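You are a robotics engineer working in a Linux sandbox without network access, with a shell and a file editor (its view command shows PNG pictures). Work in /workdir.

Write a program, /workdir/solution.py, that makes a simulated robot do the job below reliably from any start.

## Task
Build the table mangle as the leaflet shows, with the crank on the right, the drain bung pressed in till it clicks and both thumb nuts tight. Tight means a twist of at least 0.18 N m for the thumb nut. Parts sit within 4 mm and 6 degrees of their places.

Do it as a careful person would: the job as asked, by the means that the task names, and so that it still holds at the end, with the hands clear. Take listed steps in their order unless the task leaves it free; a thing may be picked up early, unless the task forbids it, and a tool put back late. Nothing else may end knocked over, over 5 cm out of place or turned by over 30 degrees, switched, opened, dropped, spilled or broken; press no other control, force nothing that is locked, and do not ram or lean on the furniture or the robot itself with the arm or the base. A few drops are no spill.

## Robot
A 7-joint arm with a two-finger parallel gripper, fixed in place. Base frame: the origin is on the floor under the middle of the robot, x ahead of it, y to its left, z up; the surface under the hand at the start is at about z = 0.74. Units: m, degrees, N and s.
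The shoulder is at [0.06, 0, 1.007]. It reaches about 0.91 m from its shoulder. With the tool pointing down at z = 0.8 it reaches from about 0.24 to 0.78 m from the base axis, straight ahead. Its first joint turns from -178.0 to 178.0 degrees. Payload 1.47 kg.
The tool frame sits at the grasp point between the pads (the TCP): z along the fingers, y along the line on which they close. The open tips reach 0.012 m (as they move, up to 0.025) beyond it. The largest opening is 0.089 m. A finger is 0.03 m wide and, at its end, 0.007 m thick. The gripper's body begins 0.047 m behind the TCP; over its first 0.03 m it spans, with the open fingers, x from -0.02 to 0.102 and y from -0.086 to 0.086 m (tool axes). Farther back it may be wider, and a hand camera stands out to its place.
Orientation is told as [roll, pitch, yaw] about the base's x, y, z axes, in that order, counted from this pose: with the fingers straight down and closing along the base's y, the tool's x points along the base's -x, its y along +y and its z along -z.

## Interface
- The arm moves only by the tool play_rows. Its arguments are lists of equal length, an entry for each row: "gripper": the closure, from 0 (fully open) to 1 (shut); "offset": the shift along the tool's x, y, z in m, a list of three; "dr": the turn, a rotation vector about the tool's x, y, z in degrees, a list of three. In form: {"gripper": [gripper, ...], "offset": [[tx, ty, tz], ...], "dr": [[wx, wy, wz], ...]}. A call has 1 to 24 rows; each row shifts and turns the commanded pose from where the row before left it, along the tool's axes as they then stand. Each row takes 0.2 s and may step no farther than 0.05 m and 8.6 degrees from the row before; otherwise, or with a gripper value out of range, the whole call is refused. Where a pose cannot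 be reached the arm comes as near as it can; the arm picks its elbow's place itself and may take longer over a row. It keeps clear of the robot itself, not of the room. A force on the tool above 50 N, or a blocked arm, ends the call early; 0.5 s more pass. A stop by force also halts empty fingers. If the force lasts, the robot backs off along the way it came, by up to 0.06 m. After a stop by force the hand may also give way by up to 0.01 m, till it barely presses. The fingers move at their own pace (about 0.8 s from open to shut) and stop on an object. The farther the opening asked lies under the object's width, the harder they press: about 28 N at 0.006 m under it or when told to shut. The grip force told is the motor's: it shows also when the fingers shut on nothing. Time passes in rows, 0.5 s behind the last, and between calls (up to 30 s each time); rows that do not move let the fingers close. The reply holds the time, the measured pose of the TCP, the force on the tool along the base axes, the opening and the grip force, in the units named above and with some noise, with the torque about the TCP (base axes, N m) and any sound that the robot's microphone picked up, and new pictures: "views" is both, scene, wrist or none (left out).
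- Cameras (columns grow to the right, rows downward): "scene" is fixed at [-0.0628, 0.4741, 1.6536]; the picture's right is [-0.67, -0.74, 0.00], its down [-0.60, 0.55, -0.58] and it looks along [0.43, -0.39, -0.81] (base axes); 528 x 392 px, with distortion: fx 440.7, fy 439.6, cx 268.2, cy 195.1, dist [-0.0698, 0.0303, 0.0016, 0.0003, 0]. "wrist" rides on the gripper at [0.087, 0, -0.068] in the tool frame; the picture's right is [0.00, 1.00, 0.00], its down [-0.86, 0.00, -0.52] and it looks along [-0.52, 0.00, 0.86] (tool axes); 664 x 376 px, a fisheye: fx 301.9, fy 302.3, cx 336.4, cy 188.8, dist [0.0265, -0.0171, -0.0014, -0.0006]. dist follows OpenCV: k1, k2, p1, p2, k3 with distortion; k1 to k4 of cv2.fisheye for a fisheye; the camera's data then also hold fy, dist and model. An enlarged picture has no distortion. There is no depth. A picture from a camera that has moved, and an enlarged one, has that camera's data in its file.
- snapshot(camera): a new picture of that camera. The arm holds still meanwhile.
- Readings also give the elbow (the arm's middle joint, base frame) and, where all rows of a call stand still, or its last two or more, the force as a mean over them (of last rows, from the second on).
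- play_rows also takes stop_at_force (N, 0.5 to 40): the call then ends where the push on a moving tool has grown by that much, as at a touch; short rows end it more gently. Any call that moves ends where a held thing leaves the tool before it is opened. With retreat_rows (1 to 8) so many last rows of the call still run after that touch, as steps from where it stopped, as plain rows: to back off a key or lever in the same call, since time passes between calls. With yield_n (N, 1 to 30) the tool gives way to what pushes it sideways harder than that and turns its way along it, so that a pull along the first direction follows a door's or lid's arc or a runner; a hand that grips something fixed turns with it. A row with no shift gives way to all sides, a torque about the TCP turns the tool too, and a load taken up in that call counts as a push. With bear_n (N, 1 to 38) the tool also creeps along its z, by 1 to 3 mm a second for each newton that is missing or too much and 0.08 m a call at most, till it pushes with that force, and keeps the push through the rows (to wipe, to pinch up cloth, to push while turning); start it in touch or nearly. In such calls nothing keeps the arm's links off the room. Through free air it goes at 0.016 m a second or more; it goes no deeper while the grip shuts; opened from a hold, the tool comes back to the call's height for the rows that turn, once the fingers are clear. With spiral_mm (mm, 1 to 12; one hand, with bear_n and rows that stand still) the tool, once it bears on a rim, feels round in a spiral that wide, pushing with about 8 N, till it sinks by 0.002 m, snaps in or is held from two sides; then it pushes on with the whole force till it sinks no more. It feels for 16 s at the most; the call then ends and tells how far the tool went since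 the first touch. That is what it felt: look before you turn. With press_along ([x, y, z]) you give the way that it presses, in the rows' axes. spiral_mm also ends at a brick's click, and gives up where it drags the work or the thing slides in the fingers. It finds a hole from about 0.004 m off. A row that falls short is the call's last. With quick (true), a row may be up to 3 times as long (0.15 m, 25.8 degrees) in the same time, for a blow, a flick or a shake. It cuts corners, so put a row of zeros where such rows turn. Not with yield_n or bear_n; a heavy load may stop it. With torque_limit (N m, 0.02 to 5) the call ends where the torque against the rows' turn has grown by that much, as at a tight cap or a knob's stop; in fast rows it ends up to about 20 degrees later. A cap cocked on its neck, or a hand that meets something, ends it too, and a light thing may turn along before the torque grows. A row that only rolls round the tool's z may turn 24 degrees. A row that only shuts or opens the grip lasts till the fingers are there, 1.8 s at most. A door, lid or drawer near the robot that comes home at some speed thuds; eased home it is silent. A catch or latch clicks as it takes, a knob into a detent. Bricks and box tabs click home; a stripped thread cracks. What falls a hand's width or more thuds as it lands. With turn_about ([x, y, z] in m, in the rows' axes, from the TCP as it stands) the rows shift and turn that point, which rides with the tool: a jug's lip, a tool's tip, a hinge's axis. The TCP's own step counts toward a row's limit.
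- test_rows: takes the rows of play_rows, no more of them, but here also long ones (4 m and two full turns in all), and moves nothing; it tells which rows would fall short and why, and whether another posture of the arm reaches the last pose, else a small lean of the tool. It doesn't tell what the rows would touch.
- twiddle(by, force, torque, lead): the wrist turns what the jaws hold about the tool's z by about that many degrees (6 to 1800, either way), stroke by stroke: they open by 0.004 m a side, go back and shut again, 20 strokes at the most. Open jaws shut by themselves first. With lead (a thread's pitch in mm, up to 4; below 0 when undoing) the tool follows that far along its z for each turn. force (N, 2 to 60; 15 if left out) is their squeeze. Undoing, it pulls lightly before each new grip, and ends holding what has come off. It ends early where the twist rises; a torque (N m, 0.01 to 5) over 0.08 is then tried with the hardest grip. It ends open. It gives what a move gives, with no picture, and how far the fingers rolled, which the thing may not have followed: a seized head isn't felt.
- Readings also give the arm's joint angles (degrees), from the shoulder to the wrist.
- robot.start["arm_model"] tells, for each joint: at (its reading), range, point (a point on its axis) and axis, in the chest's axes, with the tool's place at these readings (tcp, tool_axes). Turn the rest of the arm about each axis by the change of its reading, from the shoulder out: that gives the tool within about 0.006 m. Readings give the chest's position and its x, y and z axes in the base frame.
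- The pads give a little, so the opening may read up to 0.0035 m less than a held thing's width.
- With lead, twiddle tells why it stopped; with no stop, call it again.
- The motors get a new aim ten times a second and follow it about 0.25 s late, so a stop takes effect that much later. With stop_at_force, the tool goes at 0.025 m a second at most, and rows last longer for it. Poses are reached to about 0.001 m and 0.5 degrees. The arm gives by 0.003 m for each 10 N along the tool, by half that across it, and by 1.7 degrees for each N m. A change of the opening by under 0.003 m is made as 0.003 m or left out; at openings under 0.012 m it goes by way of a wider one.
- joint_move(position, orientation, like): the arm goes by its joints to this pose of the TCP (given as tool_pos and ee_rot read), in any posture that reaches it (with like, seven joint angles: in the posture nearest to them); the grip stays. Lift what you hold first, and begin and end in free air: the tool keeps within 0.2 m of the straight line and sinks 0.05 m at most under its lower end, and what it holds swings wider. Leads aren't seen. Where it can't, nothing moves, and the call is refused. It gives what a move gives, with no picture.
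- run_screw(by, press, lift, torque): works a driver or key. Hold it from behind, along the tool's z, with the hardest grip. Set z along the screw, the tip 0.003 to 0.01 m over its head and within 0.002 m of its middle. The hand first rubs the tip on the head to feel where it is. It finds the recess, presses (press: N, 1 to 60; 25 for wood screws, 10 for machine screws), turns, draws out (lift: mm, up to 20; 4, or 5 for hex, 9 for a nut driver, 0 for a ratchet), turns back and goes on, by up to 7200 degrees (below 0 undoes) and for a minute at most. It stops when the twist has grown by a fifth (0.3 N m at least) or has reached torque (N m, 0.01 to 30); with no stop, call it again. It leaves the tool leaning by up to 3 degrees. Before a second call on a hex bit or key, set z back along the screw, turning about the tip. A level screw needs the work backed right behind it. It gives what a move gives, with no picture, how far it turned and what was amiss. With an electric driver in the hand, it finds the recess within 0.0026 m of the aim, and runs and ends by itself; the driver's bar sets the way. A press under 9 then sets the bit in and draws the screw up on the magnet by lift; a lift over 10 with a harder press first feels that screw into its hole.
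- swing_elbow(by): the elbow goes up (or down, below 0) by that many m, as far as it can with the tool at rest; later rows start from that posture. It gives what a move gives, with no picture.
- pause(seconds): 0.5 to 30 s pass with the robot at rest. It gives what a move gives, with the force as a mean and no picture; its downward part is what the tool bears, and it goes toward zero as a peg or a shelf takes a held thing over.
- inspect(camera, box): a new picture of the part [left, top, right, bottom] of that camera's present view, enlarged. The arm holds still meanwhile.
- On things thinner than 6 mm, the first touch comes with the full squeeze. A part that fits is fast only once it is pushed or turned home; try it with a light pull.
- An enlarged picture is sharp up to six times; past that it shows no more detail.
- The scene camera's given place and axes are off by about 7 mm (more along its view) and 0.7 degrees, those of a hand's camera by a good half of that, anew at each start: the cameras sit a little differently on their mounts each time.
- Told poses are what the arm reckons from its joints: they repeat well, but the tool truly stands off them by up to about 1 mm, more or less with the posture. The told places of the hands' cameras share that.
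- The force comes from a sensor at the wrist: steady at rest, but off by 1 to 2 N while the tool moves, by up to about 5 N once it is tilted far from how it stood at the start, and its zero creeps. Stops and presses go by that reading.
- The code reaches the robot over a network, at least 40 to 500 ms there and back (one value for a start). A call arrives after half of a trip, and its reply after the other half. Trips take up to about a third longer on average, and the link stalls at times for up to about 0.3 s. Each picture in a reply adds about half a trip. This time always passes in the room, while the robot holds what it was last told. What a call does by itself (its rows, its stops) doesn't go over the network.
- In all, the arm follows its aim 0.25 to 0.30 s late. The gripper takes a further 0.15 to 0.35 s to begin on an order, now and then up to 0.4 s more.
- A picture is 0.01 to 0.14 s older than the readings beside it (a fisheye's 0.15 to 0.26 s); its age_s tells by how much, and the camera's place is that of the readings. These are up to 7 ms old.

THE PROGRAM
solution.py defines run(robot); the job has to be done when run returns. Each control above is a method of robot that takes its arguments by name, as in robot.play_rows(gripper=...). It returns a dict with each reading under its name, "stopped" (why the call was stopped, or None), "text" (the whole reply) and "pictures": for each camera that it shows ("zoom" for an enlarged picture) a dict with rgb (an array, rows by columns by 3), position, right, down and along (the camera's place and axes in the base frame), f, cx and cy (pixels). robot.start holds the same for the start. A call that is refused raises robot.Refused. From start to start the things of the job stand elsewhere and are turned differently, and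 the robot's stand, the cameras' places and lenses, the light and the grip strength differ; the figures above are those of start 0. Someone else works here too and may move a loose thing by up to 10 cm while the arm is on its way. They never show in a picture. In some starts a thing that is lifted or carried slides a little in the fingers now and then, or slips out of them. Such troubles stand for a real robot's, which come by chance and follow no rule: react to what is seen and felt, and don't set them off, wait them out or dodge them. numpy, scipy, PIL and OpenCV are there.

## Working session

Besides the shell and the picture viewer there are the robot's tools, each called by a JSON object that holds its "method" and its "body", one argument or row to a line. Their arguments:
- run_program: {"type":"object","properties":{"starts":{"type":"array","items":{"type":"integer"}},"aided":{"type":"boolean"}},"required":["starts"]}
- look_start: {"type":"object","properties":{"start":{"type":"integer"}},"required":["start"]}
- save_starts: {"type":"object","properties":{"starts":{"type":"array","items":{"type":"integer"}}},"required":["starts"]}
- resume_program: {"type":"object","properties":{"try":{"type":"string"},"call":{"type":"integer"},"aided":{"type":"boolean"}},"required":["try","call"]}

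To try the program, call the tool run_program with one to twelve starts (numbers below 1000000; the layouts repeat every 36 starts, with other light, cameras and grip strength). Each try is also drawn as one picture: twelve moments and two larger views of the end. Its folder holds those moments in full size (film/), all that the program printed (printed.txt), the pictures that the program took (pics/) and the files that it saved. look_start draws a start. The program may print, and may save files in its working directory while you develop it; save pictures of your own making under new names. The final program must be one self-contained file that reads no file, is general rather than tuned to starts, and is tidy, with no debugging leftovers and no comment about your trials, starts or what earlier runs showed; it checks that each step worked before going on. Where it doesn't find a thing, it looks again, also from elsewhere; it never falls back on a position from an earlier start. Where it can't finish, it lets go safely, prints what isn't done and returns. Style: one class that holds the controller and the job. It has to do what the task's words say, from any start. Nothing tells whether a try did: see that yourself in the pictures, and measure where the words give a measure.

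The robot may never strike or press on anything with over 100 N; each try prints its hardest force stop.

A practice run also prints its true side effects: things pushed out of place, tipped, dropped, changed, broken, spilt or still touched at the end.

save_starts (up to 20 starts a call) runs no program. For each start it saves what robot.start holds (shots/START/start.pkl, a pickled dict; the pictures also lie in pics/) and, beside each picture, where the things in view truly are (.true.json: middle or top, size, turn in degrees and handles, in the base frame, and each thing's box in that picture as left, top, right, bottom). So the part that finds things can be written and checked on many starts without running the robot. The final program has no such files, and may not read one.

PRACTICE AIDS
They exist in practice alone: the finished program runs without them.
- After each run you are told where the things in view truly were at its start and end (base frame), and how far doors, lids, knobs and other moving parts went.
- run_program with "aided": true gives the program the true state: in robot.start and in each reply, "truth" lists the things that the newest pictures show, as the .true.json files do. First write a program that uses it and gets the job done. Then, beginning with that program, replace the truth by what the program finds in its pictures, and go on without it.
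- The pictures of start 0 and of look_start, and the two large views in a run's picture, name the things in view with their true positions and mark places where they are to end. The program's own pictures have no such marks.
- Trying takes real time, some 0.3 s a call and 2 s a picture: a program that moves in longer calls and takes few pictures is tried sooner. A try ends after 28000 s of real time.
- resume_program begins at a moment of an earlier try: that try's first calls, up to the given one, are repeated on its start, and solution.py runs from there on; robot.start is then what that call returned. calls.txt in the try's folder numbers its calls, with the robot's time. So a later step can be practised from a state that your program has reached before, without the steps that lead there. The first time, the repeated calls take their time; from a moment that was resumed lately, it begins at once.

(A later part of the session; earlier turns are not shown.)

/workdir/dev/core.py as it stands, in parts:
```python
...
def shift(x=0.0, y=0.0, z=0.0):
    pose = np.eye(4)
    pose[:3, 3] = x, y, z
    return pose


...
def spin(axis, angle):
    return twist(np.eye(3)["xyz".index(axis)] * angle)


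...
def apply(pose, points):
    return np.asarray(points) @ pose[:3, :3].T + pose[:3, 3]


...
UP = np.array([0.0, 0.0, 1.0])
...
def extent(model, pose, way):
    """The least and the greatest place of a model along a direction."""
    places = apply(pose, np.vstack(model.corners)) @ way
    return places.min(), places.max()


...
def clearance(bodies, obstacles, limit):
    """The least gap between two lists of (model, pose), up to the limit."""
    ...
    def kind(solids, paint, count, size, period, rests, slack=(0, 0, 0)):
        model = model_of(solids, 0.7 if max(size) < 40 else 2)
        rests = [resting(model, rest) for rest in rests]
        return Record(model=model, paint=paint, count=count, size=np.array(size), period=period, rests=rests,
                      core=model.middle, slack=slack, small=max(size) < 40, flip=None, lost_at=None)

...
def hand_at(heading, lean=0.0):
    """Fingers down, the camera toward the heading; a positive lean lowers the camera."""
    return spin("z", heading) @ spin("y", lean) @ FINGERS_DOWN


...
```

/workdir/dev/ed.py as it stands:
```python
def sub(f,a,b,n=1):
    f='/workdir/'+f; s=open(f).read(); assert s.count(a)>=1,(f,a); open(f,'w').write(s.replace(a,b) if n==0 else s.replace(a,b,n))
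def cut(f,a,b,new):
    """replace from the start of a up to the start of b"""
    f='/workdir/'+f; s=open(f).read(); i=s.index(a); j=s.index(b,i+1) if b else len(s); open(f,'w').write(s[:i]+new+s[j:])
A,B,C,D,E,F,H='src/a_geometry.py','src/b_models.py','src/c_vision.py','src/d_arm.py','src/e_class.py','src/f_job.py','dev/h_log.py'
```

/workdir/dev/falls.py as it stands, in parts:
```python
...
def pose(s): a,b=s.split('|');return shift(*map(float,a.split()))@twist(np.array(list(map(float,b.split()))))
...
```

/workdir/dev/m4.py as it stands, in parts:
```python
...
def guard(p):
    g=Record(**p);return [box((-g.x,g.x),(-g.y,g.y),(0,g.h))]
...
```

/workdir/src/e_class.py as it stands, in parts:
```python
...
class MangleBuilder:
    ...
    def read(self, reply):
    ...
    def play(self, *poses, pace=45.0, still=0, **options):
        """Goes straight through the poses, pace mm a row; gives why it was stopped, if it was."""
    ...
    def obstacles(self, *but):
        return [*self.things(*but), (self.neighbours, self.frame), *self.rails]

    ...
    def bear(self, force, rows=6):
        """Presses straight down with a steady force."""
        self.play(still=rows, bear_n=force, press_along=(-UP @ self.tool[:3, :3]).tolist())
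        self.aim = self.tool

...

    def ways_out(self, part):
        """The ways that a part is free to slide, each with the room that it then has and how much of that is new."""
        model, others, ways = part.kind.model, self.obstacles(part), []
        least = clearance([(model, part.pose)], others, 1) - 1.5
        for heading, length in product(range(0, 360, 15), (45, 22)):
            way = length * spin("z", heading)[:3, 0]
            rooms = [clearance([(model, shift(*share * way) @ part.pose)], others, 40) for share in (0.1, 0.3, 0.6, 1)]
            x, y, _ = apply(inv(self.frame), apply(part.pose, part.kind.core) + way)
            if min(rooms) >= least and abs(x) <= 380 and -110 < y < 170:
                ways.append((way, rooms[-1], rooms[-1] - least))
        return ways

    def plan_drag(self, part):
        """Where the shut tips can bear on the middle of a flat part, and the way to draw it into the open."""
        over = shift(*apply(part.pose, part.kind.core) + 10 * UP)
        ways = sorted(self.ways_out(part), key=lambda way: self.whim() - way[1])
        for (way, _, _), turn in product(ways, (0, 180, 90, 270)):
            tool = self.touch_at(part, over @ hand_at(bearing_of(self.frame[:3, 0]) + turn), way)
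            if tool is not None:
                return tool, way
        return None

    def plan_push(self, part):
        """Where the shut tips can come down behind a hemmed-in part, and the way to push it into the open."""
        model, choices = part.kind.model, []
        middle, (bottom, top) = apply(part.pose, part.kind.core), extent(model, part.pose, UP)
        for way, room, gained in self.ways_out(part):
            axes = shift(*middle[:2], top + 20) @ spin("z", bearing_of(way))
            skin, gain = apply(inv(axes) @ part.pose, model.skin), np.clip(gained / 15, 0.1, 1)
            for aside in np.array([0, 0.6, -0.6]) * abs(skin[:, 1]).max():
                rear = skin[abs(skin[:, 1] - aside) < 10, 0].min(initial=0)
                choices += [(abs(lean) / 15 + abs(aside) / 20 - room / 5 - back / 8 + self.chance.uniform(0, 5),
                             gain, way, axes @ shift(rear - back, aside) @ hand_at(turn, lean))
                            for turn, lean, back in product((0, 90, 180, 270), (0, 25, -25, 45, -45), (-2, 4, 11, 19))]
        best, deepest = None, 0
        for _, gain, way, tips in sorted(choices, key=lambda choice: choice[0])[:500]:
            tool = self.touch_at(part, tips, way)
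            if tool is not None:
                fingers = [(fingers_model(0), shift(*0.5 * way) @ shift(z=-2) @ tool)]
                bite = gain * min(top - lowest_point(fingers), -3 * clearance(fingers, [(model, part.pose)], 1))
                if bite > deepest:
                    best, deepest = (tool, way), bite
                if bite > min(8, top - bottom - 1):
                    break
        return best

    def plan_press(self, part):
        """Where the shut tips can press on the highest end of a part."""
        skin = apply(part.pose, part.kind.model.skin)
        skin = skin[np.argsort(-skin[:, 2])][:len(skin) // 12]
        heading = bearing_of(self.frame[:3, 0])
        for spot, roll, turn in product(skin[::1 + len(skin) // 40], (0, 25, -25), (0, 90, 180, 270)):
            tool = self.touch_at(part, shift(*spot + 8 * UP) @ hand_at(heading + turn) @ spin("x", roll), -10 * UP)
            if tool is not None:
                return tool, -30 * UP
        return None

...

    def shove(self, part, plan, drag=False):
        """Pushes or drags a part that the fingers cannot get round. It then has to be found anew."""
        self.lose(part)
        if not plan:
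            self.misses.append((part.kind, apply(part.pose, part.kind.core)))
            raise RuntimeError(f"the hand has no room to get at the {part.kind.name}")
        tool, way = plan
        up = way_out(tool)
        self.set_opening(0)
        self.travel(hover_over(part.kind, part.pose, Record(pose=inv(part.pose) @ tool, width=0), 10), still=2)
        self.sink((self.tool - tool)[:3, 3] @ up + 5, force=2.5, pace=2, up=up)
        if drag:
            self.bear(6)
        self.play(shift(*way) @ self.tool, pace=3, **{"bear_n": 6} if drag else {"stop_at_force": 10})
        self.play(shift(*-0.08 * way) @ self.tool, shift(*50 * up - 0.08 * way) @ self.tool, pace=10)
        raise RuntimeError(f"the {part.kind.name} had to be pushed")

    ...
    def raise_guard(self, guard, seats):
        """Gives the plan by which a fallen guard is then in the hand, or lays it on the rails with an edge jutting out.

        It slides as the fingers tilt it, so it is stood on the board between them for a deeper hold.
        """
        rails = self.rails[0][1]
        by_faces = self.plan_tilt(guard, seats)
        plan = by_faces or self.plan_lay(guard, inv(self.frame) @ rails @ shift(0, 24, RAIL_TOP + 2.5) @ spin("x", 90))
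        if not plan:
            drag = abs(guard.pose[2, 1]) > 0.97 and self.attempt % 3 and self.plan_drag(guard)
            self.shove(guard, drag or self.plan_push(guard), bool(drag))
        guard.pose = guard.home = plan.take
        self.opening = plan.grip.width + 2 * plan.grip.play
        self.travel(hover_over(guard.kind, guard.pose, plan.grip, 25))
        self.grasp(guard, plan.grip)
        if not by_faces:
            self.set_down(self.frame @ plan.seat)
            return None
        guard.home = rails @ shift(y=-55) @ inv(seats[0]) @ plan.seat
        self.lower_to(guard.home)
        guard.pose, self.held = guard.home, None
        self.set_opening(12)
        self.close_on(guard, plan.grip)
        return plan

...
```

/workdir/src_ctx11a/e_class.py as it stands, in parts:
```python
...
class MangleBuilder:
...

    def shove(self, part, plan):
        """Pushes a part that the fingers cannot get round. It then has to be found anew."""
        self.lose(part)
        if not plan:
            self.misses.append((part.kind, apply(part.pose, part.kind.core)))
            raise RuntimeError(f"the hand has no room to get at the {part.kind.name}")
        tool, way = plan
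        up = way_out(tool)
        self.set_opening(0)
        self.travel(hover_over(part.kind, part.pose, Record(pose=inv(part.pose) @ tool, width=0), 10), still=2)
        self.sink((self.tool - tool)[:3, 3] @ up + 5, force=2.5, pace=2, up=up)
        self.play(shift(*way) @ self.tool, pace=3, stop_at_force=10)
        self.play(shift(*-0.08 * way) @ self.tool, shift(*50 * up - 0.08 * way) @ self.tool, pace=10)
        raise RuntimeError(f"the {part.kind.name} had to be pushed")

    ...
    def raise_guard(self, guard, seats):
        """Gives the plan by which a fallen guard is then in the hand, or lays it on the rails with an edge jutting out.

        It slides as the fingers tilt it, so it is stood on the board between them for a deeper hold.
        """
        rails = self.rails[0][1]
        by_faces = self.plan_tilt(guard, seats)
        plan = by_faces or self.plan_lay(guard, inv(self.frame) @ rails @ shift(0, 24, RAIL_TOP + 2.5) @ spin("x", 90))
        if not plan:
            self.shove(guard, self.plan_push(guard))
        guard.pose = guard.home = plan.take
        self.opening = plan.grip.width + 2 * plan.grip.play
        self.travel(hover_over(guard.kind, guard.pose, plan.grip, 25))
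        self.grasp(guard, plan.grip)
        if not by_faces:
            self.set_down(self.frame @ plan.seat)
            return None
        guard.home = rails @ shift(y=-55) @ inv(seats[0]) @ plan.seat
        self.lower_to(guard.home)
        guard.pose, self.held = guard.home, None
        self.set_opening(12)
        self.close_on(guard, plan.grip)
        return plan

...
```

{"method": "run_program", "body": {
  "starts": [69,72,74,61,66,70,75,76]
}}

```text
start 69: the program ran to its end; ended at 152 s after 66 calls; force stops 0; side effects: none; picture: runs/045_start69/film.png
truly, at the start (base frame, m): drip pan middle [0.364, 0.301, 0.759], turned -92.0 degrees; crank roller middle [0.319, -0.272, 0.771], turned 0.0 degrees; plain roller middle [0.45, 0.25, 0.776], turned 0.0 degrees; bronze bearing middle [0.409, -0.214, 0.762], turned 37.0 degrees; pressure block middle [0.415, -0.338, 0.765], turned -179.0 degrees; pressure spring middle [0.508, -0.228, 0.76], turned 135.0 degrees; bronze bearing middle [0.425, -0.26, 0.762], turned -90.0 degrees; pressure block middle [0.415, -0.383, 0.765], turned -167.0 degrees; pressure spring middle [0.477, -0.3, 0.76], turned 152.0 degrees; top bar middle [0.53, 0.255, 0.763], turned -90.0 degrees; splash guard middle [0.565, -0.29, 0.779], turned -90.0 degrees; thumb nut middle [0.524, -0.333, 0.757], turned -117.0 degrees; thumb nut middle [0.469, -0.366, 0.757], turned 47.0 degrees; drain bung middle [0.308, 0.009, 0.757], turned 176.0 degrees; mangle frame middle [0.414, -0.02, 0.846], turned -90.0 degrees; mangle board middle [0.43, -0.02, 0.751], turned -90.0 degrees
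truly, at the end (base frame, m): drip pan middle [0.364, 0.301, 0.759], turned -92.0 degrees; crank roller middle [0.319, -0.272, 0.771], turned 0.0 degrees; plain roller middle [0.45, 0.25, 0.776], turned 0.0 degrees; bronze bearing middle [0.409, -0.214, 0.762], turned 37.0 degrees; pressure block middle [0.415, -0.338, 0.765], turned -179.0 degrees; pressure spring middle [0.508, -0.228, 0.76], turned 135.0 degrees; bronze bearing middle [0.425, -0.26, 0.762], turned -90.0 degrees; pressure block middle [0.415, -0.383, 0.765], turned -167.0 degrees; pressure spring middle [0.477, -0.3, 0.76], turned 152.0 degrees; top bar middle [0.53, 0.255, 0.763], turned -90.0 degrees; splash guard middle [0.468, -0.019, 0.793], turned -90.0 degrees; thumb nut middle [0.524, -0.333, 0.757], turned -117.0 degrees; thumb nut middle [0.469, -0.366, 0.757], turned 47.0 degrees; drain bung middle [0.308, 0.009, 0.757], turned 176.0 degrees; mangle frame middle [0.414, -0.02, 0.846], turned -90.0 degrees; mangle board middle [0.43, -0.02, 0.751], turned -90.0 degrees
The mangle is built.

start 72: the program ran to its end; ended at 1866 s after 882 calls; force stops 0; side effects: none; picture: runs/045_start72/film.png
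truly, at the start (base frame, m): drip pan middle [0.33, 0.32, 0.759], turned -90.0 degrees; crank roller middle [0.319, -0.222, 0.771], turned 0.0 degrees; plain roller middle [0.45, 0.3, 0.776], turned -7.0 degrees; bronze bearing middle [0.425, -0.15, 0.762], turned -90.0 degrees; pressure block middle [0.522, -0.268, 0.765], turned 176.0 degrees; pressure spring middle [0.516, -0.139, 0.76], turned 144.0 degrees; bronze bearing middle [0.435, -0.227, 0.762], turned 41.0 degrees; pressure block middle [0.397, -0.294, 0.765], turned 174.0 degrees; pressure spring middle [0.385, -0.229, 0.76], turned 107.0 degrees; top bar middle [0.53, 0.305, 0.763], turned -90.0 degrees; splash guard middle [0.565, -0.24, 0.779], turned -90.0 degrees; thumb nut middle [0.514, -0.201, 0.757], turned 12.0 degrees; thumb nut middle [0.495, -0.33, 0.757], turned -90.0 degrees; drain bung middle [0.3, 0.092, 0.757], turned 50.0 degrees; mangle frame middle [0.414, 0.03, 0.846], turned -90.0 degrees; mangle board middle [0.43, 0.03, 0.751], turned -90.0 degrees
truly, at the end (base frame, m): drip pan middle [0.33, 0.32, 0.759], turned -90.0 degrees; crank roller middle [0.319, -0.222, 0.77], turned 0.0 degrees; plain roller middle [0.45, 0.3, 0.776], turned 0.0 degrees; bronze bearing middle [0.425, -0.15, 0.762], turned -90.0 degrees; pressure block middle [0.511, -0.271, 0.765], turned -180.0 degrees; pressure spring middle [0.516, -0.139, 0.76], turned 144.0 degrees; bronze bearing middle [0.435, -0.227, 0.762], turned 41.0 degrees; pressure block middle [0.397, -0.294, 0.765], turned 174.0 degrees; pressure spring middle [0.385, -0.229, 0.76], turned 107.0 degrees; top bar middle [0.53, 0.305, 0.763], turned -90.0 degrees; splash guard middle [0.566, -0.241, 0.765], turned 90.0 degrees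; thumb nut middle [0.514, -0.201, 0.757], turned 12.0 degrees; thumb nut middle [0.495, -0.33, 0.757], turned -90.0 degrees; drain bung middle [0.301, 0.093, 0.757], turned 37.0 degrees; mangle frame middle [0.414, 0.03, 0.846], turned -90.0 degrees; mangle board middle [0.43, 0.03, 0.751], turned -90.0 degrees
Stopped: a step went wrong too often. Not done: the splash guard.

start 74: the program ran to its end; ended at 104 s after 50 calls; force stops 0; side effects: none; picture: runs/045_start74/film.png
truly, at the start (base frame, m): drip pan middle [0.43, 0.32, 0.759], turned -90.0 degrees; crank roller middle [0.419, -0.222, 0.771], turned 0.0 degrees; plain roller middle [0.55, 0.3, 0.776], turned 0.0 degrees; bronze bearing middle [0.525, -0.15, 0.762], turned -90.0 degrees; pressure block middle [0.506, -0.264, 0.765], turned 18.0 degrees; pressure spring middle [0.606, -0.121, 0.76], turned 151.0 degrees; bronze bearing middle [0.57, -0.189, 0.762], turned -96.0 degrees; pressure block middle [0.512, -0.327, 0.765], turned 11.0 degrees; pressure spring middle [0.61, -0.196, 0.76], turned 77.0 degrees; top bar middle [0.649, 0.32, 0.763], turned 88.0 degrees; splash guard middle [0.665, -0.24, 0.779], turned -90.0 degrees; thumb nut middle [0.57, -0.288, 0.757], turned 140.0 degrees; thumb nut middle [0.629, -0.319, 0.757], turned 159.0 degrees; drain bung middle [0.379, 0.048, 0.757], turned -171.0 degrees
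truly, at the end (base frame, m): drip pan middle [0.43, 0.32, 0.759], turned -90.0 degrees; crank roller middle [0.419, -0.222, 0.771], turned 0.0 degrees; plain roller middle [0.55, 0.3, 0.776], turned 0.0 degrees; bronze bearing middle [0.525, -0.15, 0.762], turned -90.0 degrees; pressure block middle [0.506, -0.264, 0.765], turned 18.0 degrees; pressure spring middle [0.606, -0.121, 0.76], turned 151.0 degrees; bronze bearing middle [0.57, -0.189, 0.762], turned -96.0 degrees; pressure block middle [0.512, -0.327, 0.765], turned 11.0 degrees; pressure spring middle [0.61, -0.196, 0.76], turned 77.0 degrees; top bar middle [0.649, 0.32, 0.763], turned 88.0 degrees; splash guard middle [0.568, 0.029, 0.793], turned -90.0 degrees; thumb nut middle [0.57, -0.288, 0.757], turned 140.0 degrees; thumb nut middle [0.629, -0.319, 0.757], turned 159.0 degrees; drain bung middle [0.379, 0.048, 0.757], turned -171.0 degrees; mangle frame middle [0.514, 0.03, 0.846], turned -90.0 degrees; mangle board middle [0.53, 0.03, 0.751], turned -90.0 degrees
The mangle is built.

start 61: the program ran to its end; ended at 3929 s after 1744 calls; force stops 0; side effects: none; picture: runs/045_start61/film.png
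truly, at the start (base frame, m): drip pan middle [0.495, -0.042, 0.759], turned -135.0 degrees; crank roller middle [0.104, -0.418, 0.771], turned -45.0 degrees; plain roller middle [0.566, -0.141, 0.776], turned -45.0 degrees; bronze bearing middle [0.246, -0.454, 0.762], turned 101.0 degrees; pressure block middle [0.141, -0.5, 0.765], turned -157.0 degrees; pressure spring middle [0.334, -0.503, 0.76], turned 159.0 degrees; bronze bearing middle [0.194, -0.52, 0.762], turned 163.0 degrees; pressure block middle [0.104, -0.544, 0.765], turned -162.0 degrees; pressure spring middle [0.254, -0.534, 0.76], turned -156.0 degrees; top bar middle [0.626, -0.194, 0.763], turned -135.0 degrees; splash guard middle [0.265, -0.605, 0.779], turned -135.0 degrees; thumb nut middle [0.211, -0.602, 0.757], turned 98.0 degrees; thumb nut middle [0.14, -0.61, 0.757], turned -35.0 degrees; drain bung middle [0.351, -0.133, 0.757], turned 18.0 degrees; mangle frame middle [0.349, -0.307, 0.846], turned -135.0 degrees; mangle board middle [0.361, -0.318, 0.751], turned -135.0 degrees
truly, at the end (base frame, m): drip pan middle [0.495, -0.043, 0.759], turned -135.0 degrees; crank roller middle [0.104, -0.418, 0.77], turned -45.0 degrees; plain roller middle [0.566, -0.142, 0.776], turned -45.0 degrees; bronze bearing middle [0.246, -0.454, 0.762], turned 101.0 degrees; pressure block middle [0.141, -0.5, 0.765], turned -157.0 degrees; pressure spring middle [0.334, -0.503, 0.76], turned 159.0 degrees; bronze bearing middle [0.194, -0.521, 0.762], turned 163.0 degrees; pressure block middle [0.104, -0.544, 0.765], turned -162.0 degrees; pressure spring middle [0.24, -0.521, 0.756], turned -135.0 degrees; top bar middle [0.626, -0.195, 0.763], turned -135.0 degrees; splash guard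 middle [0.263, -0.603, 0.766], turned -136.0 degrees; thumb nut middle [0.21, -0.606, 0.757], turned 94.0 degrees; thumb nut middle [0.14, -0.61, 0.757], turned -35.0 degrees; drain bung middle [0.351, -0.133, 0.757], turned 18.0 degrees; mangle frame middle [0.349, -0.307, 0.846], turned -135.0 degrees; mangle board middle [0.361, -0.318, 0.751], turned -135.0 degrees
Stopped: a step went wrong too often. Not done: the splash guard.

start 66: the program ran to its end; ended at 823 s after 359 calls; force stops 0; side effects: none; picture: runs/045_start66/film.png
truly, at the start (base frame, m): drip pan middle [0.38, 0.42, 0.759], turned -90.0 degrees; crank roller middle [0.369, -0.122, 0.771], turned 0.0 degrees; plain roller middle [0.5, 0.4, 0.776], turned -7.0 degrees; bronze bearing middle [0.584, -0.025, 0.762], turned -4.0 degrees; pressure block middle [0.475, -0.17, 0.765], turned -90.0 degrees; pressure spring middle [0.502, -0.072, 0.76], turned -162.0 degrees; bronze bearing middle [0.452, -0.086, 0.762], turned -28.0 degrees; pressure block middle [0.505, -0.239, 0.765], turned 10.0 degrees; pressure spring middle [0.547, -0.129, 0.76], turned -73.0 degrees; top bar middle [0.58, 0.405, 0.763], turned -90.0 degrees; splash guard middle [0.615, -0.14, 0.779], turned -90.0 degrees; thumb nut middle [0.545, -0.17, 0.757], turned -90.0 degrees; thumb nut middle [0.574, -0.237, 0.757], turned 146.0 degrees; drain bung middle [0.329, 0.243, 0.757], turned -150.0 degrees; mangle frame middle [0.464, 0.13, 0.846], turned -90.0 degrees; mangle board middle [0.48, 0.13, 0.751], turned -90.0 degrees
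truly, at the end (base frame, m): drip pan middle [0.38, 0.42, 0.759], turned -90.0 degrees; crank roller middle [0.369, -0.122, 0.77], turned 0.0 degrees; plain roller middle [0.5, 0.4, 0.776], turned 0.0 degrees; bronze bearing middle [0.581, -0.025, 0.762], turned 0.0 degrees; pressure block middle [0.475, -0.17, 0.765], turned -90.0 degrees; pressure spring middle [0.502, -0.072, 0.76], turned -162.0 degrees; bronze bearing middle [0.452, -0.086, 0.762], turned -28.0 degrees; pressure block middle [0.505, -0.239, 0.765], turned 10.0 degrees; pressure spring middle [0.547, -0.129, 0.76], turned -73.0 degrees; top bar middle [0.58, 0.405, 0.763], turned -90.0 degrees; splash guard middle [0.624, 0.005, 0.751], turned -90.0 degrees; thumb nut middle [0.545, -0.17, 0.757], turned -90.0 degrees; thumb nut middle [0.574, -0.237, 0.757], turned 146.0 degrees; drain bung middle [0.328, 0.242, 0.757], turned -145.0 degrees; mangle frame middle [0.464, 0.13, 0.846], turned -90.0 degrees; mangle board middle [0.48, 0.13, 0.751], turned -90.0 degrees
Stopped: a step went wrong too often. Not done: the splash guard.

start 70: the program ran to its end; ended at 2935 s after 1526 calls; force stops 0; side effects: none; picture: runs/045_start70/film.png
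truly, at the start (base frame, m): drip pan middle [0.007, 0.601, 0.759], turned -45.0 degrees; crank roller middle [0.382, 0.21, 0.771], turned 45.0 degrees; plain roller middle [0.106, 0.672, 0.776], turned 45.0 degrees; bronze bearing middle [0.457, 0.412, 0.762], turned 82.0 degrees; pressure block middle [0.491, 0.251, 0.765], turned -45.0 degrees; pressure spring middle [0.451, 0.356, 0.76], turned 62.0 degrees; bronze bearing middle [0.476, 0.298, 0.762], turned -159.0 degrees; pressure block middle [0.545, 0.209, 0.765], turned 128.0 degrees; pressure spring middle [0.502, 0.331, 0.76], turned -5.0 degrees; top bar middle [0.159, 0.732, 0.763], turned -45.0 degrees; splash guard middle [0.569, 0.371, 0.779], turned -45.0 degrees; thumb nut middle [0.436, 0.261, 0.757], turned 26.0 degrees; thumb nut middle [0.583, 0.258, 0.757], turned -45.0 degrees; drain bung middle [0.117, 0.456, 0.757], turned 119.0 degrees; mangle frame middle [0.272, 0.455, 0.846], turned -45.0 degrees; mangle leaflet middle [0.456, 0.64, 0.883], turned -45.0 degrees
truly, at the end (base frame, m): drip pan middle [0.007, 0.601, 0.759], turned -45.0 degrees; crank roller middle [0.382, 0.21, 0.77], turned 45.0 degrees; plain roller middle [0.106, 0.672, 0.776], turned 45.0 degrees; bronze bearing middle [0.457, 0.412, 0.762], turned 82.0 degrees; pressure block middle [0.491, 0.251, 0.765], turned -45.0 degrees; pressure spring middle [0.451, 0.356, 0.76], turned 62.0 degrees; bronze bearing middle [0.476, 0.298, 0.762], turned -159.0 degrees; pressure block middle [0.545, 0.209, 0.765], turned 128.0 degrees; pressure spring middle [0.502, 0.331, 0.76], turned -5.0 degrees; top bar middle [0.159, 0.732, 0.763], turned -45.0 degrees; splash guard middle [0.559, 0.365, 0.765], turned 126.0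 degrees; thumb nut middle [0.436, 0.261, 0.757], turned 26.0 degrees; thumb nut middle [0.583, 0.258, 0.757], turned -45.0 degrees; drain bung middle [0.117, 0.456, 0.757], turned 119.0 degrees; mangle frame middle [0.272, 0.455, 0.846], turned -45.0 degrees; mangle board middle [0.283, 0.467, 0.751], turned -45.0 degrees
Stopped: a step went wrong too often. Not done: the splash guard.

start 75: the program ran to its end; ended at 830 s after 366 calls; force stops 0; side effects: none; picture: runs/045_start75/film.png
truly, at the start (base frame, m): drip pan middle [0.035, 0.481, 0.759], turned 128.0 degrees; crank roller middle [0.418, 0.104, 0.771], turned 45.0 degrees; plain roller middle [0.141, 0.566, 0.776], turned 45.0 degrees; bronze bearing middle [0.502, 0.338, 0.762], turned -51.0 degrees; pressure block middle [0.527, 0.145, 0.765], turned -45.0 degrees; pressure spring middle [0.502, 0.25, 0.76], turned -3.0 degrees; bronze bearing middle [0.566, 0.11, 0.762], turned -66.0 degrees; pressure block middle [0.599, 0.148, 0.765], turned 41.0 degrees; pressure spring middle [0.542, 0.074, 0.76], turned -47.0 degrees; top bar middle [0.229, 0.598, 0.763], turned 138.0 degrees; splash guard middle [0.605, 0.265, 0.779], turned -45.0 degrees; thumb nut middle [0.581, 0.233, 0.757], turned 13.0 degrees; thumb nut middle [0.634, 0.189, 0.757], turned -34.0 degrees; drain bung middle [0.104, 0.345, 0.757], turned 91.0 degrees; mangle frame middle [0.307, 0.349, 0.846], turned -45.0 degrees; mangle board middle [0.318, 0.361, 0.751], turned -45.0 degrees
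truly, at the end (base frame, m): drip pan middle [0.035, 0.481, 0.759], turned 128.0 degrees; crank roller middle [0.418, 0.104, 0.77], turned 45.0 degrees; plain roller middle [0.141, 0.566, 0.776], turned 45.0 degrees; bronze bearing middle [0.502, 0.338, 0.762], turned -51.0 degrees; pressure block middle [0.527, 0.145, 0.765], turned -45.0 degrees; pressure spring middle [0.502, 0.251, 0.76], turned -3.0 degrees; bronze bearing middle [0.567, 0.11, 0.762], turned -66.0 degrees; pressure block middle [0.599, 0.148, 0.765], turned 41.0 degrees; pressure spring middle [0.543, 0.074, 0.76], turned -47.0 degrees; top bar middle [0.229, 0.598, 0.763], turned 138.0 degrees; splash guard middle [0.37, 0.432, 0.751], turned -44.0 degrees; thumb nut middle [0.581, 0.234, 0.757], turned 13.0 degrees; thumb nut middle [0.634, 0.189, 0.757], turned -34.0 degrees; drain bung middle [0.104, 0.345, 0.757], turned 91.0 degrees; mangle frame middle [0.307, 0.349, 0.846], turned -45.0 degrees; mangle board middle [0.318, 0.361, 0.751], turned -45.0 degrees
Stopped: a step went wrong too often. Not done: the splash guard.

start 76: the program ran to its end; ended at 480 s after 192 calls; force stops 0; side effects: none; picture: runs/045_start76/film.png
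truly, at the start (base frame, m): drip pan middle [0.526, -0.055, 0.759], turned 47.0 degrees; crank roller middle [0.14, -0.453, 0.771], turned -45.0 degrees; plain roller middle [0.601, -0.177, 0.776], turned -45.0 degrees; bronze bearing middle [0.285, -0.48, 0.762], turned -2.0 degrees; pressure block middle [0.151, -0.547, 0.765], turned -33.0 degrees; pressure spring middle [0.355, -0.539, 0.76], turned 76.0 degrees; bronze bearing middle [0.274, -0.574, 0.762], turned 44.0 degrees; pressure block middle [0.115, -0.582, 0.765], turned 131.0 degrees; pressure spring middle [0.305, -0.598, 0.76], turned 110.0 degrees; top bar middle [0.661, -0.23, 0.763], turned -135.0 degrees; splash guard middle [0.301, -0.64, 0.779], turned -135.0 degrees; thumb nut middle [0.203, -0.583, 0.757], turned -171.0 degrees; thumb nut middle [0.187, -0.654, 0.757], turned -135.0 degrees; drain bung middle [0.396, -0.143, 0.757], turned 98.0 degrees; mangle frame middle [0.385, -0.342, 0.846], turned -135.0 degrees
truly, at the end (base frame, m): drip pan middle [0.526, -0.055, 0.759], turned 47.0 degrees; crank roller middle [0.14, -0.453, 0.77], turned -45.0 degrees; plain roller middle [0.601, -0.177, 0.776], turned -45.0 degrees; bronze bearing middle [0.285, -0.48, 0.762], turned -2.0 degrees; pressure block middle [0.151, -0.547, 0.765], turned -33.0 degrees; pressure spring middle [0.34, -0.527, 0.756], turned 53.0 degrees; bronze bearing middle [0.271, -0.571, 0.762], turned 45.0 degrees; pressure block middle [0.115, -0.582, 0.765], turned 131.0 degrees; pressure spring middle [0.306, -0.598, 0.76], turned 110.0 degrees; top bar middle [0.661, -0.23, 0.763], turned -135.0 degrees; splash guard middle [0.422, -0.38, 0.793], turned -135.0 degrees; thumb nut middle [0.203, -0.583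, 0.757], turned -171.0 degrees; thumb nut middle [0.187, -0.654, 0.757], turned -135.0 degrees; drain bung middle [0.396, -0.143, 0.757], turned 98.0 degrees; mangle frame middle [0.385, -0.342, 0.846], turned -135.0 degrees; mangle board middle [0.396, -0.354, 0.751], turned -135.0 degrees
The mangle is built.
```

```bash
cd /workdir; for s in 72 66; do echo "--- $s"; awk '/SLIP guard/{f=1} f' runs/045_start$s/log.txt | grep -v "   frame\|   sink\|stock\|FORGET\|seat guard" | sed 's/array//; s/  */ /g' | cut -c1-170 | uniq -f1 | head -36; done
```

```text
--- 72
 239 SLIP guard after 239.1 s, 2281 mm [270.4 106.6 23.3 | 0.0 0.3 -0.0] call 134
 239 SAY Trouble: the guard slipped out of the fingers. pic 25 call 134
 270 match guard 1.26 sup 0.85 n 1016 [273.0 141.1 1.1 | 44.5 -0.0 0.4] pics [27, 28, 29, 30]
 302 match block 0.70 sup 0.83 n 907 [298.9 102.5 0.3 | 1.9 1.4 92.1] pics [29, 30, 31, 32, 33, 34, 35, 36]
 327 match guard 1.21 sup 0.85 n 899 [273.1 141.3 0.0 | 44.8 -0.4 0.7] pics [37, 38, 39]
 333 plan None 0.2s
 333 plan None 0.0s
 333 plan cost 10.0 lift 0.0 take [273.1 141.3 0.0 | 0.8 20.0 -178.3] grip [0.0 0.0 61.7 | 180.0 0.0 0.0] 0.0s
 352 hold guard pic 41 0.71 329 [-0. 0.2 -0.3] [ 0. -0. -0.]
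 354 SHORT [269.5 106.3 74.9 | -0.1 -180.0 -0.0] [270.2 109.8 84.8 | -0.5 179.0 1.4] [ 0.21 2.53 12.87] [-29.7, 18.3, 2.3, 117.0, -1.7, 43.4, -116.6] strain 0.30
 354 SAY Trouble: the arm fell short. pic 41 call 180
 356 hold guard pic 42 0.75 325 [-0. 0. -0.1] [-0. -0. -0.]
 357 SHORT [269.5 106.3 74.8 | -0.1 -179.9 0.0] [269.6 109.2 83.7 | 0.1 180.0 0.5] [-2.13 5.02 26.96] [-30.0, 19.0, 2.5, 116.0, -0.9, 44.8, -116.9] strain 0.29
 395 match guard 1.57 sup 0.95 n 915 [270.7 179.8 15.6 | 89.1 -1.7 -1.7] pics [44, 45, 46, 47]
 410 match guard 1.07 sup 0.68 n 878 [268.3 119.8 15.4 | 2.0 125.7 126.3] pics [48, 49, 50]
 415 plan None 0.0s
 415 plan None 0.7s
 415 PUSH aside [268.3 119.8 15.4 | 2.0 125.7 126.3] ('tool', '[373.1 140.1 30.5 | 113.5 113.4 -25.2]', ([-45., 0., 0.])) 11.1s
 443 SAY Trouble: the guard had to be pushed. pic 51 call 216
 472 match guard 1.42 sup 0.87 n 907 [241.0 181.4 15.5 | 89.8 -3.1 -2.9] pics [53, 54, 55, 56]
 488 match guard 1.34 sup 0.83 n 853 [241.1 181.6 16.0 | 89.9 -3.1 -3.0] pics [57, 58, 59]
 494 plan None 0.0s
 494 plan None 0.1s
 494 plan None 0.0s
 494 plan cost 25.5 lift 0.0 take [241.1 181.6 16.0 | -4.3 -125.3 125.4] grip [-33.6 -21.6 30.0 | 10.7 122.0 122.0] 0.7s
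 516 hold guard pic 61 0.97 263 [-0. -0.3 0.1] [ 0.1 -0. 0.3]
 542 match guard 1.27 sup 0.80 n 937 [270.3 126.2 15.6 | -0.4 -126.3 -128.1] pics [62, 63, 64]
 548 plan None 0.0s
 548 plan None 0.8s
 548 PUSH drag [270.3 126.2 15.6 | -0.4 -126.3 -128.1] ('tool', '[270.4 156.2 44.8 | 180.0 -0.0 -0.0]', ([43., 12., 0.])) 0.2s
 560 bear 6 [-2.01 1.22 5.89] [271.6 154.9 42.8 | 179.9 0.4 0.0] [-34.4, 30.5, 9.7, 106.2, -7.2, 44.0, 68.9]
 564 bear 6 [0. 3.3 5.7] [313.5 167.2 42.8 | 179.9 0.4 0.0] [-36.1, 35.5, 8.6, 97.8, -6.9, 47.4, 65.3]
 566 SAY Trouble: the guard had to be pushed. pic 65 call 273
 599 match guard 1.61 sup 0.98 n 878 [270.3 125.9 15.4 | 0.0 126.3 128.0] pics [67, 68, 69, 70]
 615 match guard 1.36 sup 0.87 n 954 [270.2 126.1 15.2 | -0.0 126.1 128.1] pics [71, 72, 73]
 621 plan None 0.0s
--- 66
 71 SLIP guard after 7.1 s, 251 mm [53.8 106.7 55.4 | -12.0 0.1 -0.0] call 34
 71 SAY Trouble: the guard slipped out of the fingers. pic 10 call 34
 101 match guard 1.44 sup 0.88 n 813 [114.8 192.9 -0.9 | 70.2 -0.1 0.1] pics [12, 13, 14, 15]
 116 match guard 1.07 sup 0.74 n 907 [114.5 192.9 0.5 | 68.4 0.2 -0.1] pics [16, 17, 18]
 121 plan None 0.0s
 121 plan None 0.1s
 121 plan None 0.0s
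 121 plan None 0.1s
 121 PUSH aside [114.5 192.9 0.5 | 68.4 0.2 -0.1] ('tool', '[208.3 164.9 41.8 | 0.1 155.0 -0.0]', ([-45., 0., 0.])) 6.4s
 143 SAY Trouble: the guard had to be pushed. pic 19 call 63
 174 match guard 1.47 sup 0.93 n 938 [112.1 193.6 0.9 | 76.8 -0.5 0.6] pics [21, 22, 23, 24]
 189 match guard 1.41 sup 0.86 n 801 [112.8 193.8 0.4 | 77.6 0.3 -0.3] pics [25, 26, 27]
 194 plan None 0.0s
 194 PUSH drag [112.8 193.8 0.4 | 77.6 0.3 -0.3] ('tool', '[112.8 164.5 37.3 | 180.0 -0.0 -0.0]', ([-23., -39., 0.])) 0.2s
 206 bear 6 [-2.64 -0.29 4.66] [112.9 164.9 28.6 | -179.9 -0.4 0.5] [3.1, 32.3, -1.6, 105.6, 1.7, 42.0, 90.2]
 209 bear 6 [-1.1 -0.1 1.1] [89.5 124.5 23.8 | -179.9 -0.5 0.5] [5.7, 26.9, -1.4, 115.6, 1.5, 37.4, 92.8]
 211 SAY Trouble: the guard had to be pushed. pic 28 call 93
 239 match guard 1.42 sup 0.92 n 854 [112.2 134.0 0.8 | 0.8 -125.7 -128.7] pics [30, 31, 32, 33]
 254 match guard 1.35 sup 0.83 n 751 [112.2 194.3 2.1 | 89.6 0.0 -0.0] pics [34, 35, 36]
 260 plan None 0.0s
 260 plan None 0.5s
 260 PUSH aside [112.2 194.3 2.5 | 90.0 0.0 0.0] ('tool', '[5.9 146.4 30.5 | 0.1 155.0 -0.0]', ([45., -0., 0.])) 5.6s
 281 SAY Trouble: the guard had to be pushed. pic 37 call 121
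 308 match guard 1.33 sup 0.87 n 858 [125.4 134.4 1.2 | 0.3 -125.7 -128.1] pics [39, 40, 41, 42]
 323 match guard 1.19 sup 0.80 n 718 [125.1 134.1 1.2 | -0.1 -123.5 -130.5] pics [43, 44, 45]
 329 plan None 0.0s
 329 plan None 0.6s
 329 PUSH drag [125.1 134.1 2.5 | 0.2 -127.2 -127.2] ('tool', '[125.0 164.1 31.2 | 180.0 -0.0 -0.0]', ([-22., 0., 0.])) 0.2s
 340 bear 6 [-3.12 -0.31 5.82] [124.4 164.2 28.4 | 179.9 -0.1 -0.2] [-0.7, 32.3, 1.4, 105.5, -1.0, 42.2, 91.2]
 342 bear 6 [-1.4 -4. 6.6] [105.0 165.1 28.4 | -180.0 0.1 0.0] [1.2, 32.5, 1.5, 105.3, -1.2, 42.2, 93.3]
 344 SAY Trouble: the guard had to be pushed. pic 46 call 150
 372 match guard 1.35 sup 0.87 n 857 [125.8 134.0 0.7 | 0.4 -125.6 -128.4] pics [48, 49, 50, 51]
 387 match guard 1.27 sup 0.84 n 637 [125.8 193.9 1.7 | 89.7 0.5 -0.3] pics [52, 53, 54]
 393 plan None 0.0s
 393 plan None 0.5s
 393 PUSH drag [125.8 193.9 2.5 | 90.0 0.1 0.1] ('tool', '[125.9 163.9 31.2 | 180.0 -0.0 -0.0]', ([-45., 0., 0.])) 0.2s
```

```bash
cd /workdir; grep -A3 "== 13" runs/044_start7[246]/log.txt | cut -c1-170; grep -h "picked" runs/044_start7[246]/log.txt | grep "gap [45]\." | cut -c1-150; python3 - <<'EOF'
exec(open('dev/ed.py').read())
cut(E,"    def ways_out(self","        best, deepest = None, 0",'''    def plan_push(self, part):
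        """Where the shut tips can come down behind a hemmed-in part, and the way to push it into the open."""
        model, others, choices = part.kind.model, self.obstacles(part), []
        middle, (bottom, top) = apply(part.pose, part.kind.core), extent(model, part.pose, UP)
        least = clearance([(model, part.pose)], others, 1) - 1.5
        for heading, length in product(range(0, 360, 15), (45, 22)):
            axes = shift(*middle[:2], top + 20) @ spin("z", heading)
            way, skin = length * axes[:3, 0], apply(inv(axes) @ part.pose, model.skin)
            rooms = [clearance([(model, shift(*share * way) @ part.pose)], others, 40) for share in (0.1, 0.3, 0.6, 1)]
            x, y, _ = apply(inv(self.frame), middle + way)
            if min(rooms) < least or abs(x) > 380 or not -110 < y < 170:
                continue
            gain = np.clip((rooms[-1] - least) / 15, 0.1, 1)
            for aside in np.array([0, 0.6, -0.6]) * abs(skin[:, 1]).max():
                rear = skin[abs(skin[:, 1] - aside) < 10, 0].min(initial=0)
                choices += [(abs(lean) / 15 + abs(aside) / 20 - rooms[-1] / 5 - back / 8 + self.chance.uniform(0, 5),
                             gain, way, axes @ shift(rear - back, aside) @ hand_at(turn, lean))
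                            for turn, lean, back in product((0, 90, 180, 270), (0, 25, -25, 45, -45), (-2, 4, 11, 19))]
''')
sub(E,'''    def shove(self, part, plan, drag=False):
        """Pushes or drags a part''','''    def shove(self, part, plan):
        """Pushes a part''')
sub(E,'''        if drag:
            self.bear(6)
        self.play(shift(*way) @ self.tool, pace=3, **{"bear_n": 6} if drag else {"stop_at_force": 10})
''','''        self.play(shift(*way) @ self.tool, pace=3, stop_at_force=10)
''')
sub(E,'''            drag = abs(guard.pose[2, 1]) > 0.97 and self.attempt % 3 and self.plan_drag(guard)
            self.shove(guard, drag or self.plan_push(guard), bool(drag))
''','''            self.shove(guard, self.plan_push(guard))
''')
cut(H,"    def plan_drag(","    def plan_press(","")
EOF
for s in 61 70 75 76; do echo "--- $s"; awk '/SLIP guard/{f=1} f' runs/045_start$s/log.txt | grep "SLIP\|SAY\|PUSH\|plan cost\|SHORT" | grep -v "had to be\|slipped out"| sed 's/array//; s/  */ /g' | cut -c1-130 | head -9; done
```

```text
runs/044_start72/log.txt: 1551 == 13 fit_guard () call 599 real 2978
runs/044_start72/log.txt- 1556   plan cost 4.1 lift 0.0 take [269.7 162.4 1.3 | 6.8 0.5 0.1] grip [0.0 0.0 59.7 | 180.0 0.0 0.0] 0.2s
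runs/044_start72/log.txt- 1565    sink 29.5 left 0.0 F [ 0.8 -0.9 -0.7] 
runs/044_start72/log.txt- 1568   picked pic 134 merit 0.85 firm 0.89 moved [0.1 -0.0 -0.7 | -0.1 -0.3 -0.0] gap 4.7 F [ 0.9 -0.9 -1.2] grip 26.6
--
runs/044_start74/log.txt: 2212 == 13 fit_guard () call 866 real 4121
runs/044_start74/log.txt- 2217   plan cost 4.0 lift 0.0 take [270.7 161.1 0.9 | 5.8 0.7 0.1] grip [0.0 0.0 59.7 | 180.0 0.0 0.0] 0.3s
runs/044_start74/log.txt- 2233    sink 29.7 left 0.0 F [-0.2 -0.6  0.1] 
runs/044_start74/log.txt- 2236   picked pic 219 merit 0.84 firm 0.62 moved [-0.4 -0.3 -0.3 | -0.2 -0.2 -0.0] gap 4.8 F [-0.3 -1.  -0.8] grip 26.4
--
runs/044_start76/log.txt: 1841 == 13 fit_guard () call 728 real 3621
runs/044_start76/log.txt- 1845   plan cost 3.9 lift 0.0 take [269.2 161.1 0.9 | 5.3 0.6 0.1] grip [0.0 0.0 59.7 | 180.0 0.0 0.0] 0.3s
runs/044_start76/log.txt- 1857    sink 30.4 left 0.0 F [-0.3  1.8  0.9] 
runs/044_start76/log.txt- 1860   picked pic 179 merit 0.99 firm 0.71 moved [-0.1 -5.4 -0.6 | -4.9 0.1 -0.1] gap 4.8 F [0.  1.8 0. ] grip 26.5
 1568   picked pic 134 merit 0.85 firm 0.89 moved [0.1 -0.0 -0.7 | -0.1 -0.3 -0.0] gap 4.7 F [ 0.9 -0.9 -1.2] grip 26.6
 2236   picked pic 219 merit 0.84 firm 0.62 moved [-0.4 -0.3 -0.3 | -0.2 -0.2 -0.0] gap 4.8 F [-0.3 -1.  -0.8] grip 26.4
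 1860   picked pic 179 merit 0.99 firm 0.71 moved [-0.1 -5.4 -0.6 | -4.9 0.1 -0.1] gap 4.8 F [0.  1.8 0. ] grip 26.5
--- 61
 87 SLIP guard after 8.0 s, 137 mm [188.6 136.8 55.7 | -5.3 -0.2 0.2] call 38
 286 plan cost 15.5 lift 0.0 take [226.9 145.7 19.7 | 52.0 0.7 -2.1] grip [0.0 0.0 61.7 | 180.0 0.0 0.0] 0.1s
 306 SHORT [270.2 100.1 86.8 | -180.0 0.0 0.2] [269.0 103.7 94.5 | -179.7 -0.4 0.3] [2.46 2.17 9.33] [-54.9, 32.6, -22.4, 95.7, 15
 306 SAY Trouble: the arm fell short. pic 31 call 93
 308 SHORT [270.2 100.1 86.8 | -180.0 0.0 0.2] [269.6 102.0 94.2 | -179.2 -0.1 -0.5] [ 4.35 5.34 20.98] [-54.6, 32.1, -22.6, 96.8,
 496 plan cost 9.8 lift 0.0 take [275.9 107.9 14.3 | -13.1 -104.9 144.9] grip [30.0 -19.4 30.0 | -0.0 -127.3 -127.3] 0.9s
 558 plan cost 4.2 lift 0.0 take [270.9 178.7 14.9 | 0.4 -122.6 131.6] grip [0.0 -19.4 30.0 | -90.0 -0.0 -0.0] 0.3s
 611 plan cost 3.9 lift 0.0 take [269.8 179.1 15.1 | 0.0 122.9 -131.3] grip [-0.0 -19.4 30.0 | -0.0 -127.3 -127.3] 0.2s
 660 plan cost 4.1 lift 0.0 take [270.7 179.6 14.8 | -0.3 -122.3 132.0] grip [-0.0 -19.4 30.0 | -0.0 -127.3 -127.3] 0.3s
--- 70
 72 SLIP guard after 8.0 s, 309 mm [-0.7 94.7 54.6 | -0.1 23.3 178.3] call 34
 123 plan cost 5.2 lift 0.0 take [9.0 117.3 5.1 | -10.1 107.3 -137.5] grip [-0.0 -19.4 30.0 | -0.0 -127.3 -127.3] 0.4s
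 176 plan cost 2.1 lift 0.0 take [269.7 180.9 17.0 | -0.2 -126.9 127.5] grip [-0.0 -19.4 30.0 | -0.0 -127.3 -127.3] 0.1s
 190 SAY Trouble: the fingers missed the guard. pic 24 call 92
 244 plan cost 2.1 lift 0.0 take [269.8 179.8 16.9 | -0.5 126.9 -127.6] grip [0.0 -19.4 30.0 | -90.0 -0.0 -0.0] 0.1s
 288 plan cost 7.8 lift 0.0 take [270.2 121.2 17.1 | -89.9 0.2 -0.3] grip [0.0 -19.4 30.0 | -90.0 -0.0 -0.0] 1.1s
 307 SLIP guard after 306.8 s, 5908 mm [269.6 180.0 40.8 | 0.0 -127.2 127.2] call 148
 357 plan cost 9.1 lift 0.0 take [269.5 113.5 16.2 | -89.9 0.4 -0.2] grip [-0.0 -19.4 30.0 | -0.0 -127.3 -127.3] 1.1s
 408 plan cost 3.2 lift 0.0 take [269.6 181.2 16.2 | -0.3 126.7 -127.6] grip [-0.0 -19.4 30.0 | -0.0 -127.3 -127.3] 0.3s
--- 75
 74 SLIP guard after 11.0 s, 340 mm [-0.2 58.9 52.7 | -15.2 -0.2 -0.3] call 36
 126 PUSH drag [1.3 75.7 2.5 | 0.3 127.1 127.1] ('tool', '[1.4 105.7 31.2 | 180.0 -0.0 -0.0]', ([ 6., 21., 0.])) 0.2s
 192 PUSH drag [1.4 76.3 2.5 | 0.4 127.1 127.1] ('tool', '[1.5 106.3 31.2 | 180.0 -0.0 -0.0]', ([ 6., 21., 0.])) 0.2s
 259 PUSH aside [1.4 75.9 2.5 | 0.4 127.1 127.1] ('tool', '[107.5 108.9 26.5 | 178.5 -23.6 -0.0]', ([-21., 6., 0.])) 5.5s
 329 PUSH drag [-14.3 76.6 2.5 | 0.7 -127.0 -127.0] ('tool', '[-14.6 106.6 31.2 | 180.0 -0.0 -0.0]', ([16., 16., 0.])) 0.2s
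 394 PUSH drag [-13.6 76.9 2.5 | 0.6 -127.0 -127.0] ('tool', '[-13.8 106.9 31.2 | 180.0 -0.0 -0.0]', ([32., 32., 0.])) 0.2s
 462 PUSH aside [-13.2 76.5 2.5 | 0.7 -126.9 -126.9] ('tool', '[-108.7 81.1 33.6 | 20.2 -153.8 4.5]', ([21., 6., 0.])) 7.2s
 533 PUSH drag [-13.5 76.7 2.5 | 0.7 -127.0 -127.0] ('tool', '[-13.9 106.7 31.2 | 180.0 0.0 0.0]', ([32., 32., 0.])) 0.2s
 601 PUSH drag [-13.8 76.7 2.5 | 0.7 -127.0 -127.0] ('tool', '[-14.1 106.7 31.2 | 180.0 0.0 0.0]', ([16., 16., 0.])) 0.2s
--- 76
 75 SLIP guard after 7.2 s, 224 mm [80.3 114.4 56.4 | -8.4 0.3 0.0] call 36
 304 plan cost 11.1 lift 0.0 take [127.8 136.9 12.4 | 9.4 123.2 -124.4] grip [-30.0 -19.4 30.0 | -0.0 -127.3 -127.3] 0.9s
 345 plan cost 45.6 lift 0.0 take [269.0 184.3 10.5 | 45.4 0.7 -0.7] grip [30.0 0.0 61.7 | 180.0 0.0 0.0] 0.1s
 361 SHORT [299.1 106.1 85.9 | 180.0 -0.0 0.3] [307.5 107.1 100.3 | -179.6 0.3 -0.9] [-3.77 -3.28 15.42] [-54.9, 47.1, -29.4, 73.3
 361 SAY Trouble: the arm fell short. pic 42 call 127
 363 SHORT [299.1 106.1 85.9 | 180.0 -0.0 0.3] [306.7 108.5 100.2 | -178.8 0.7 -1.6] [-7.49 -9.35 30.17] [-54.4, 46.6, -29.5, 74.5
 429 plan cost 4.8 lift 0.0 take [268.5 103.1 -0.3 | -6.5 0.3 -0.3] grip [0.0 0.0 59.7 | 180.0 0.0 0.0] 0.3s
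 472 SAY The mangle is built. pic 57 call 187
```

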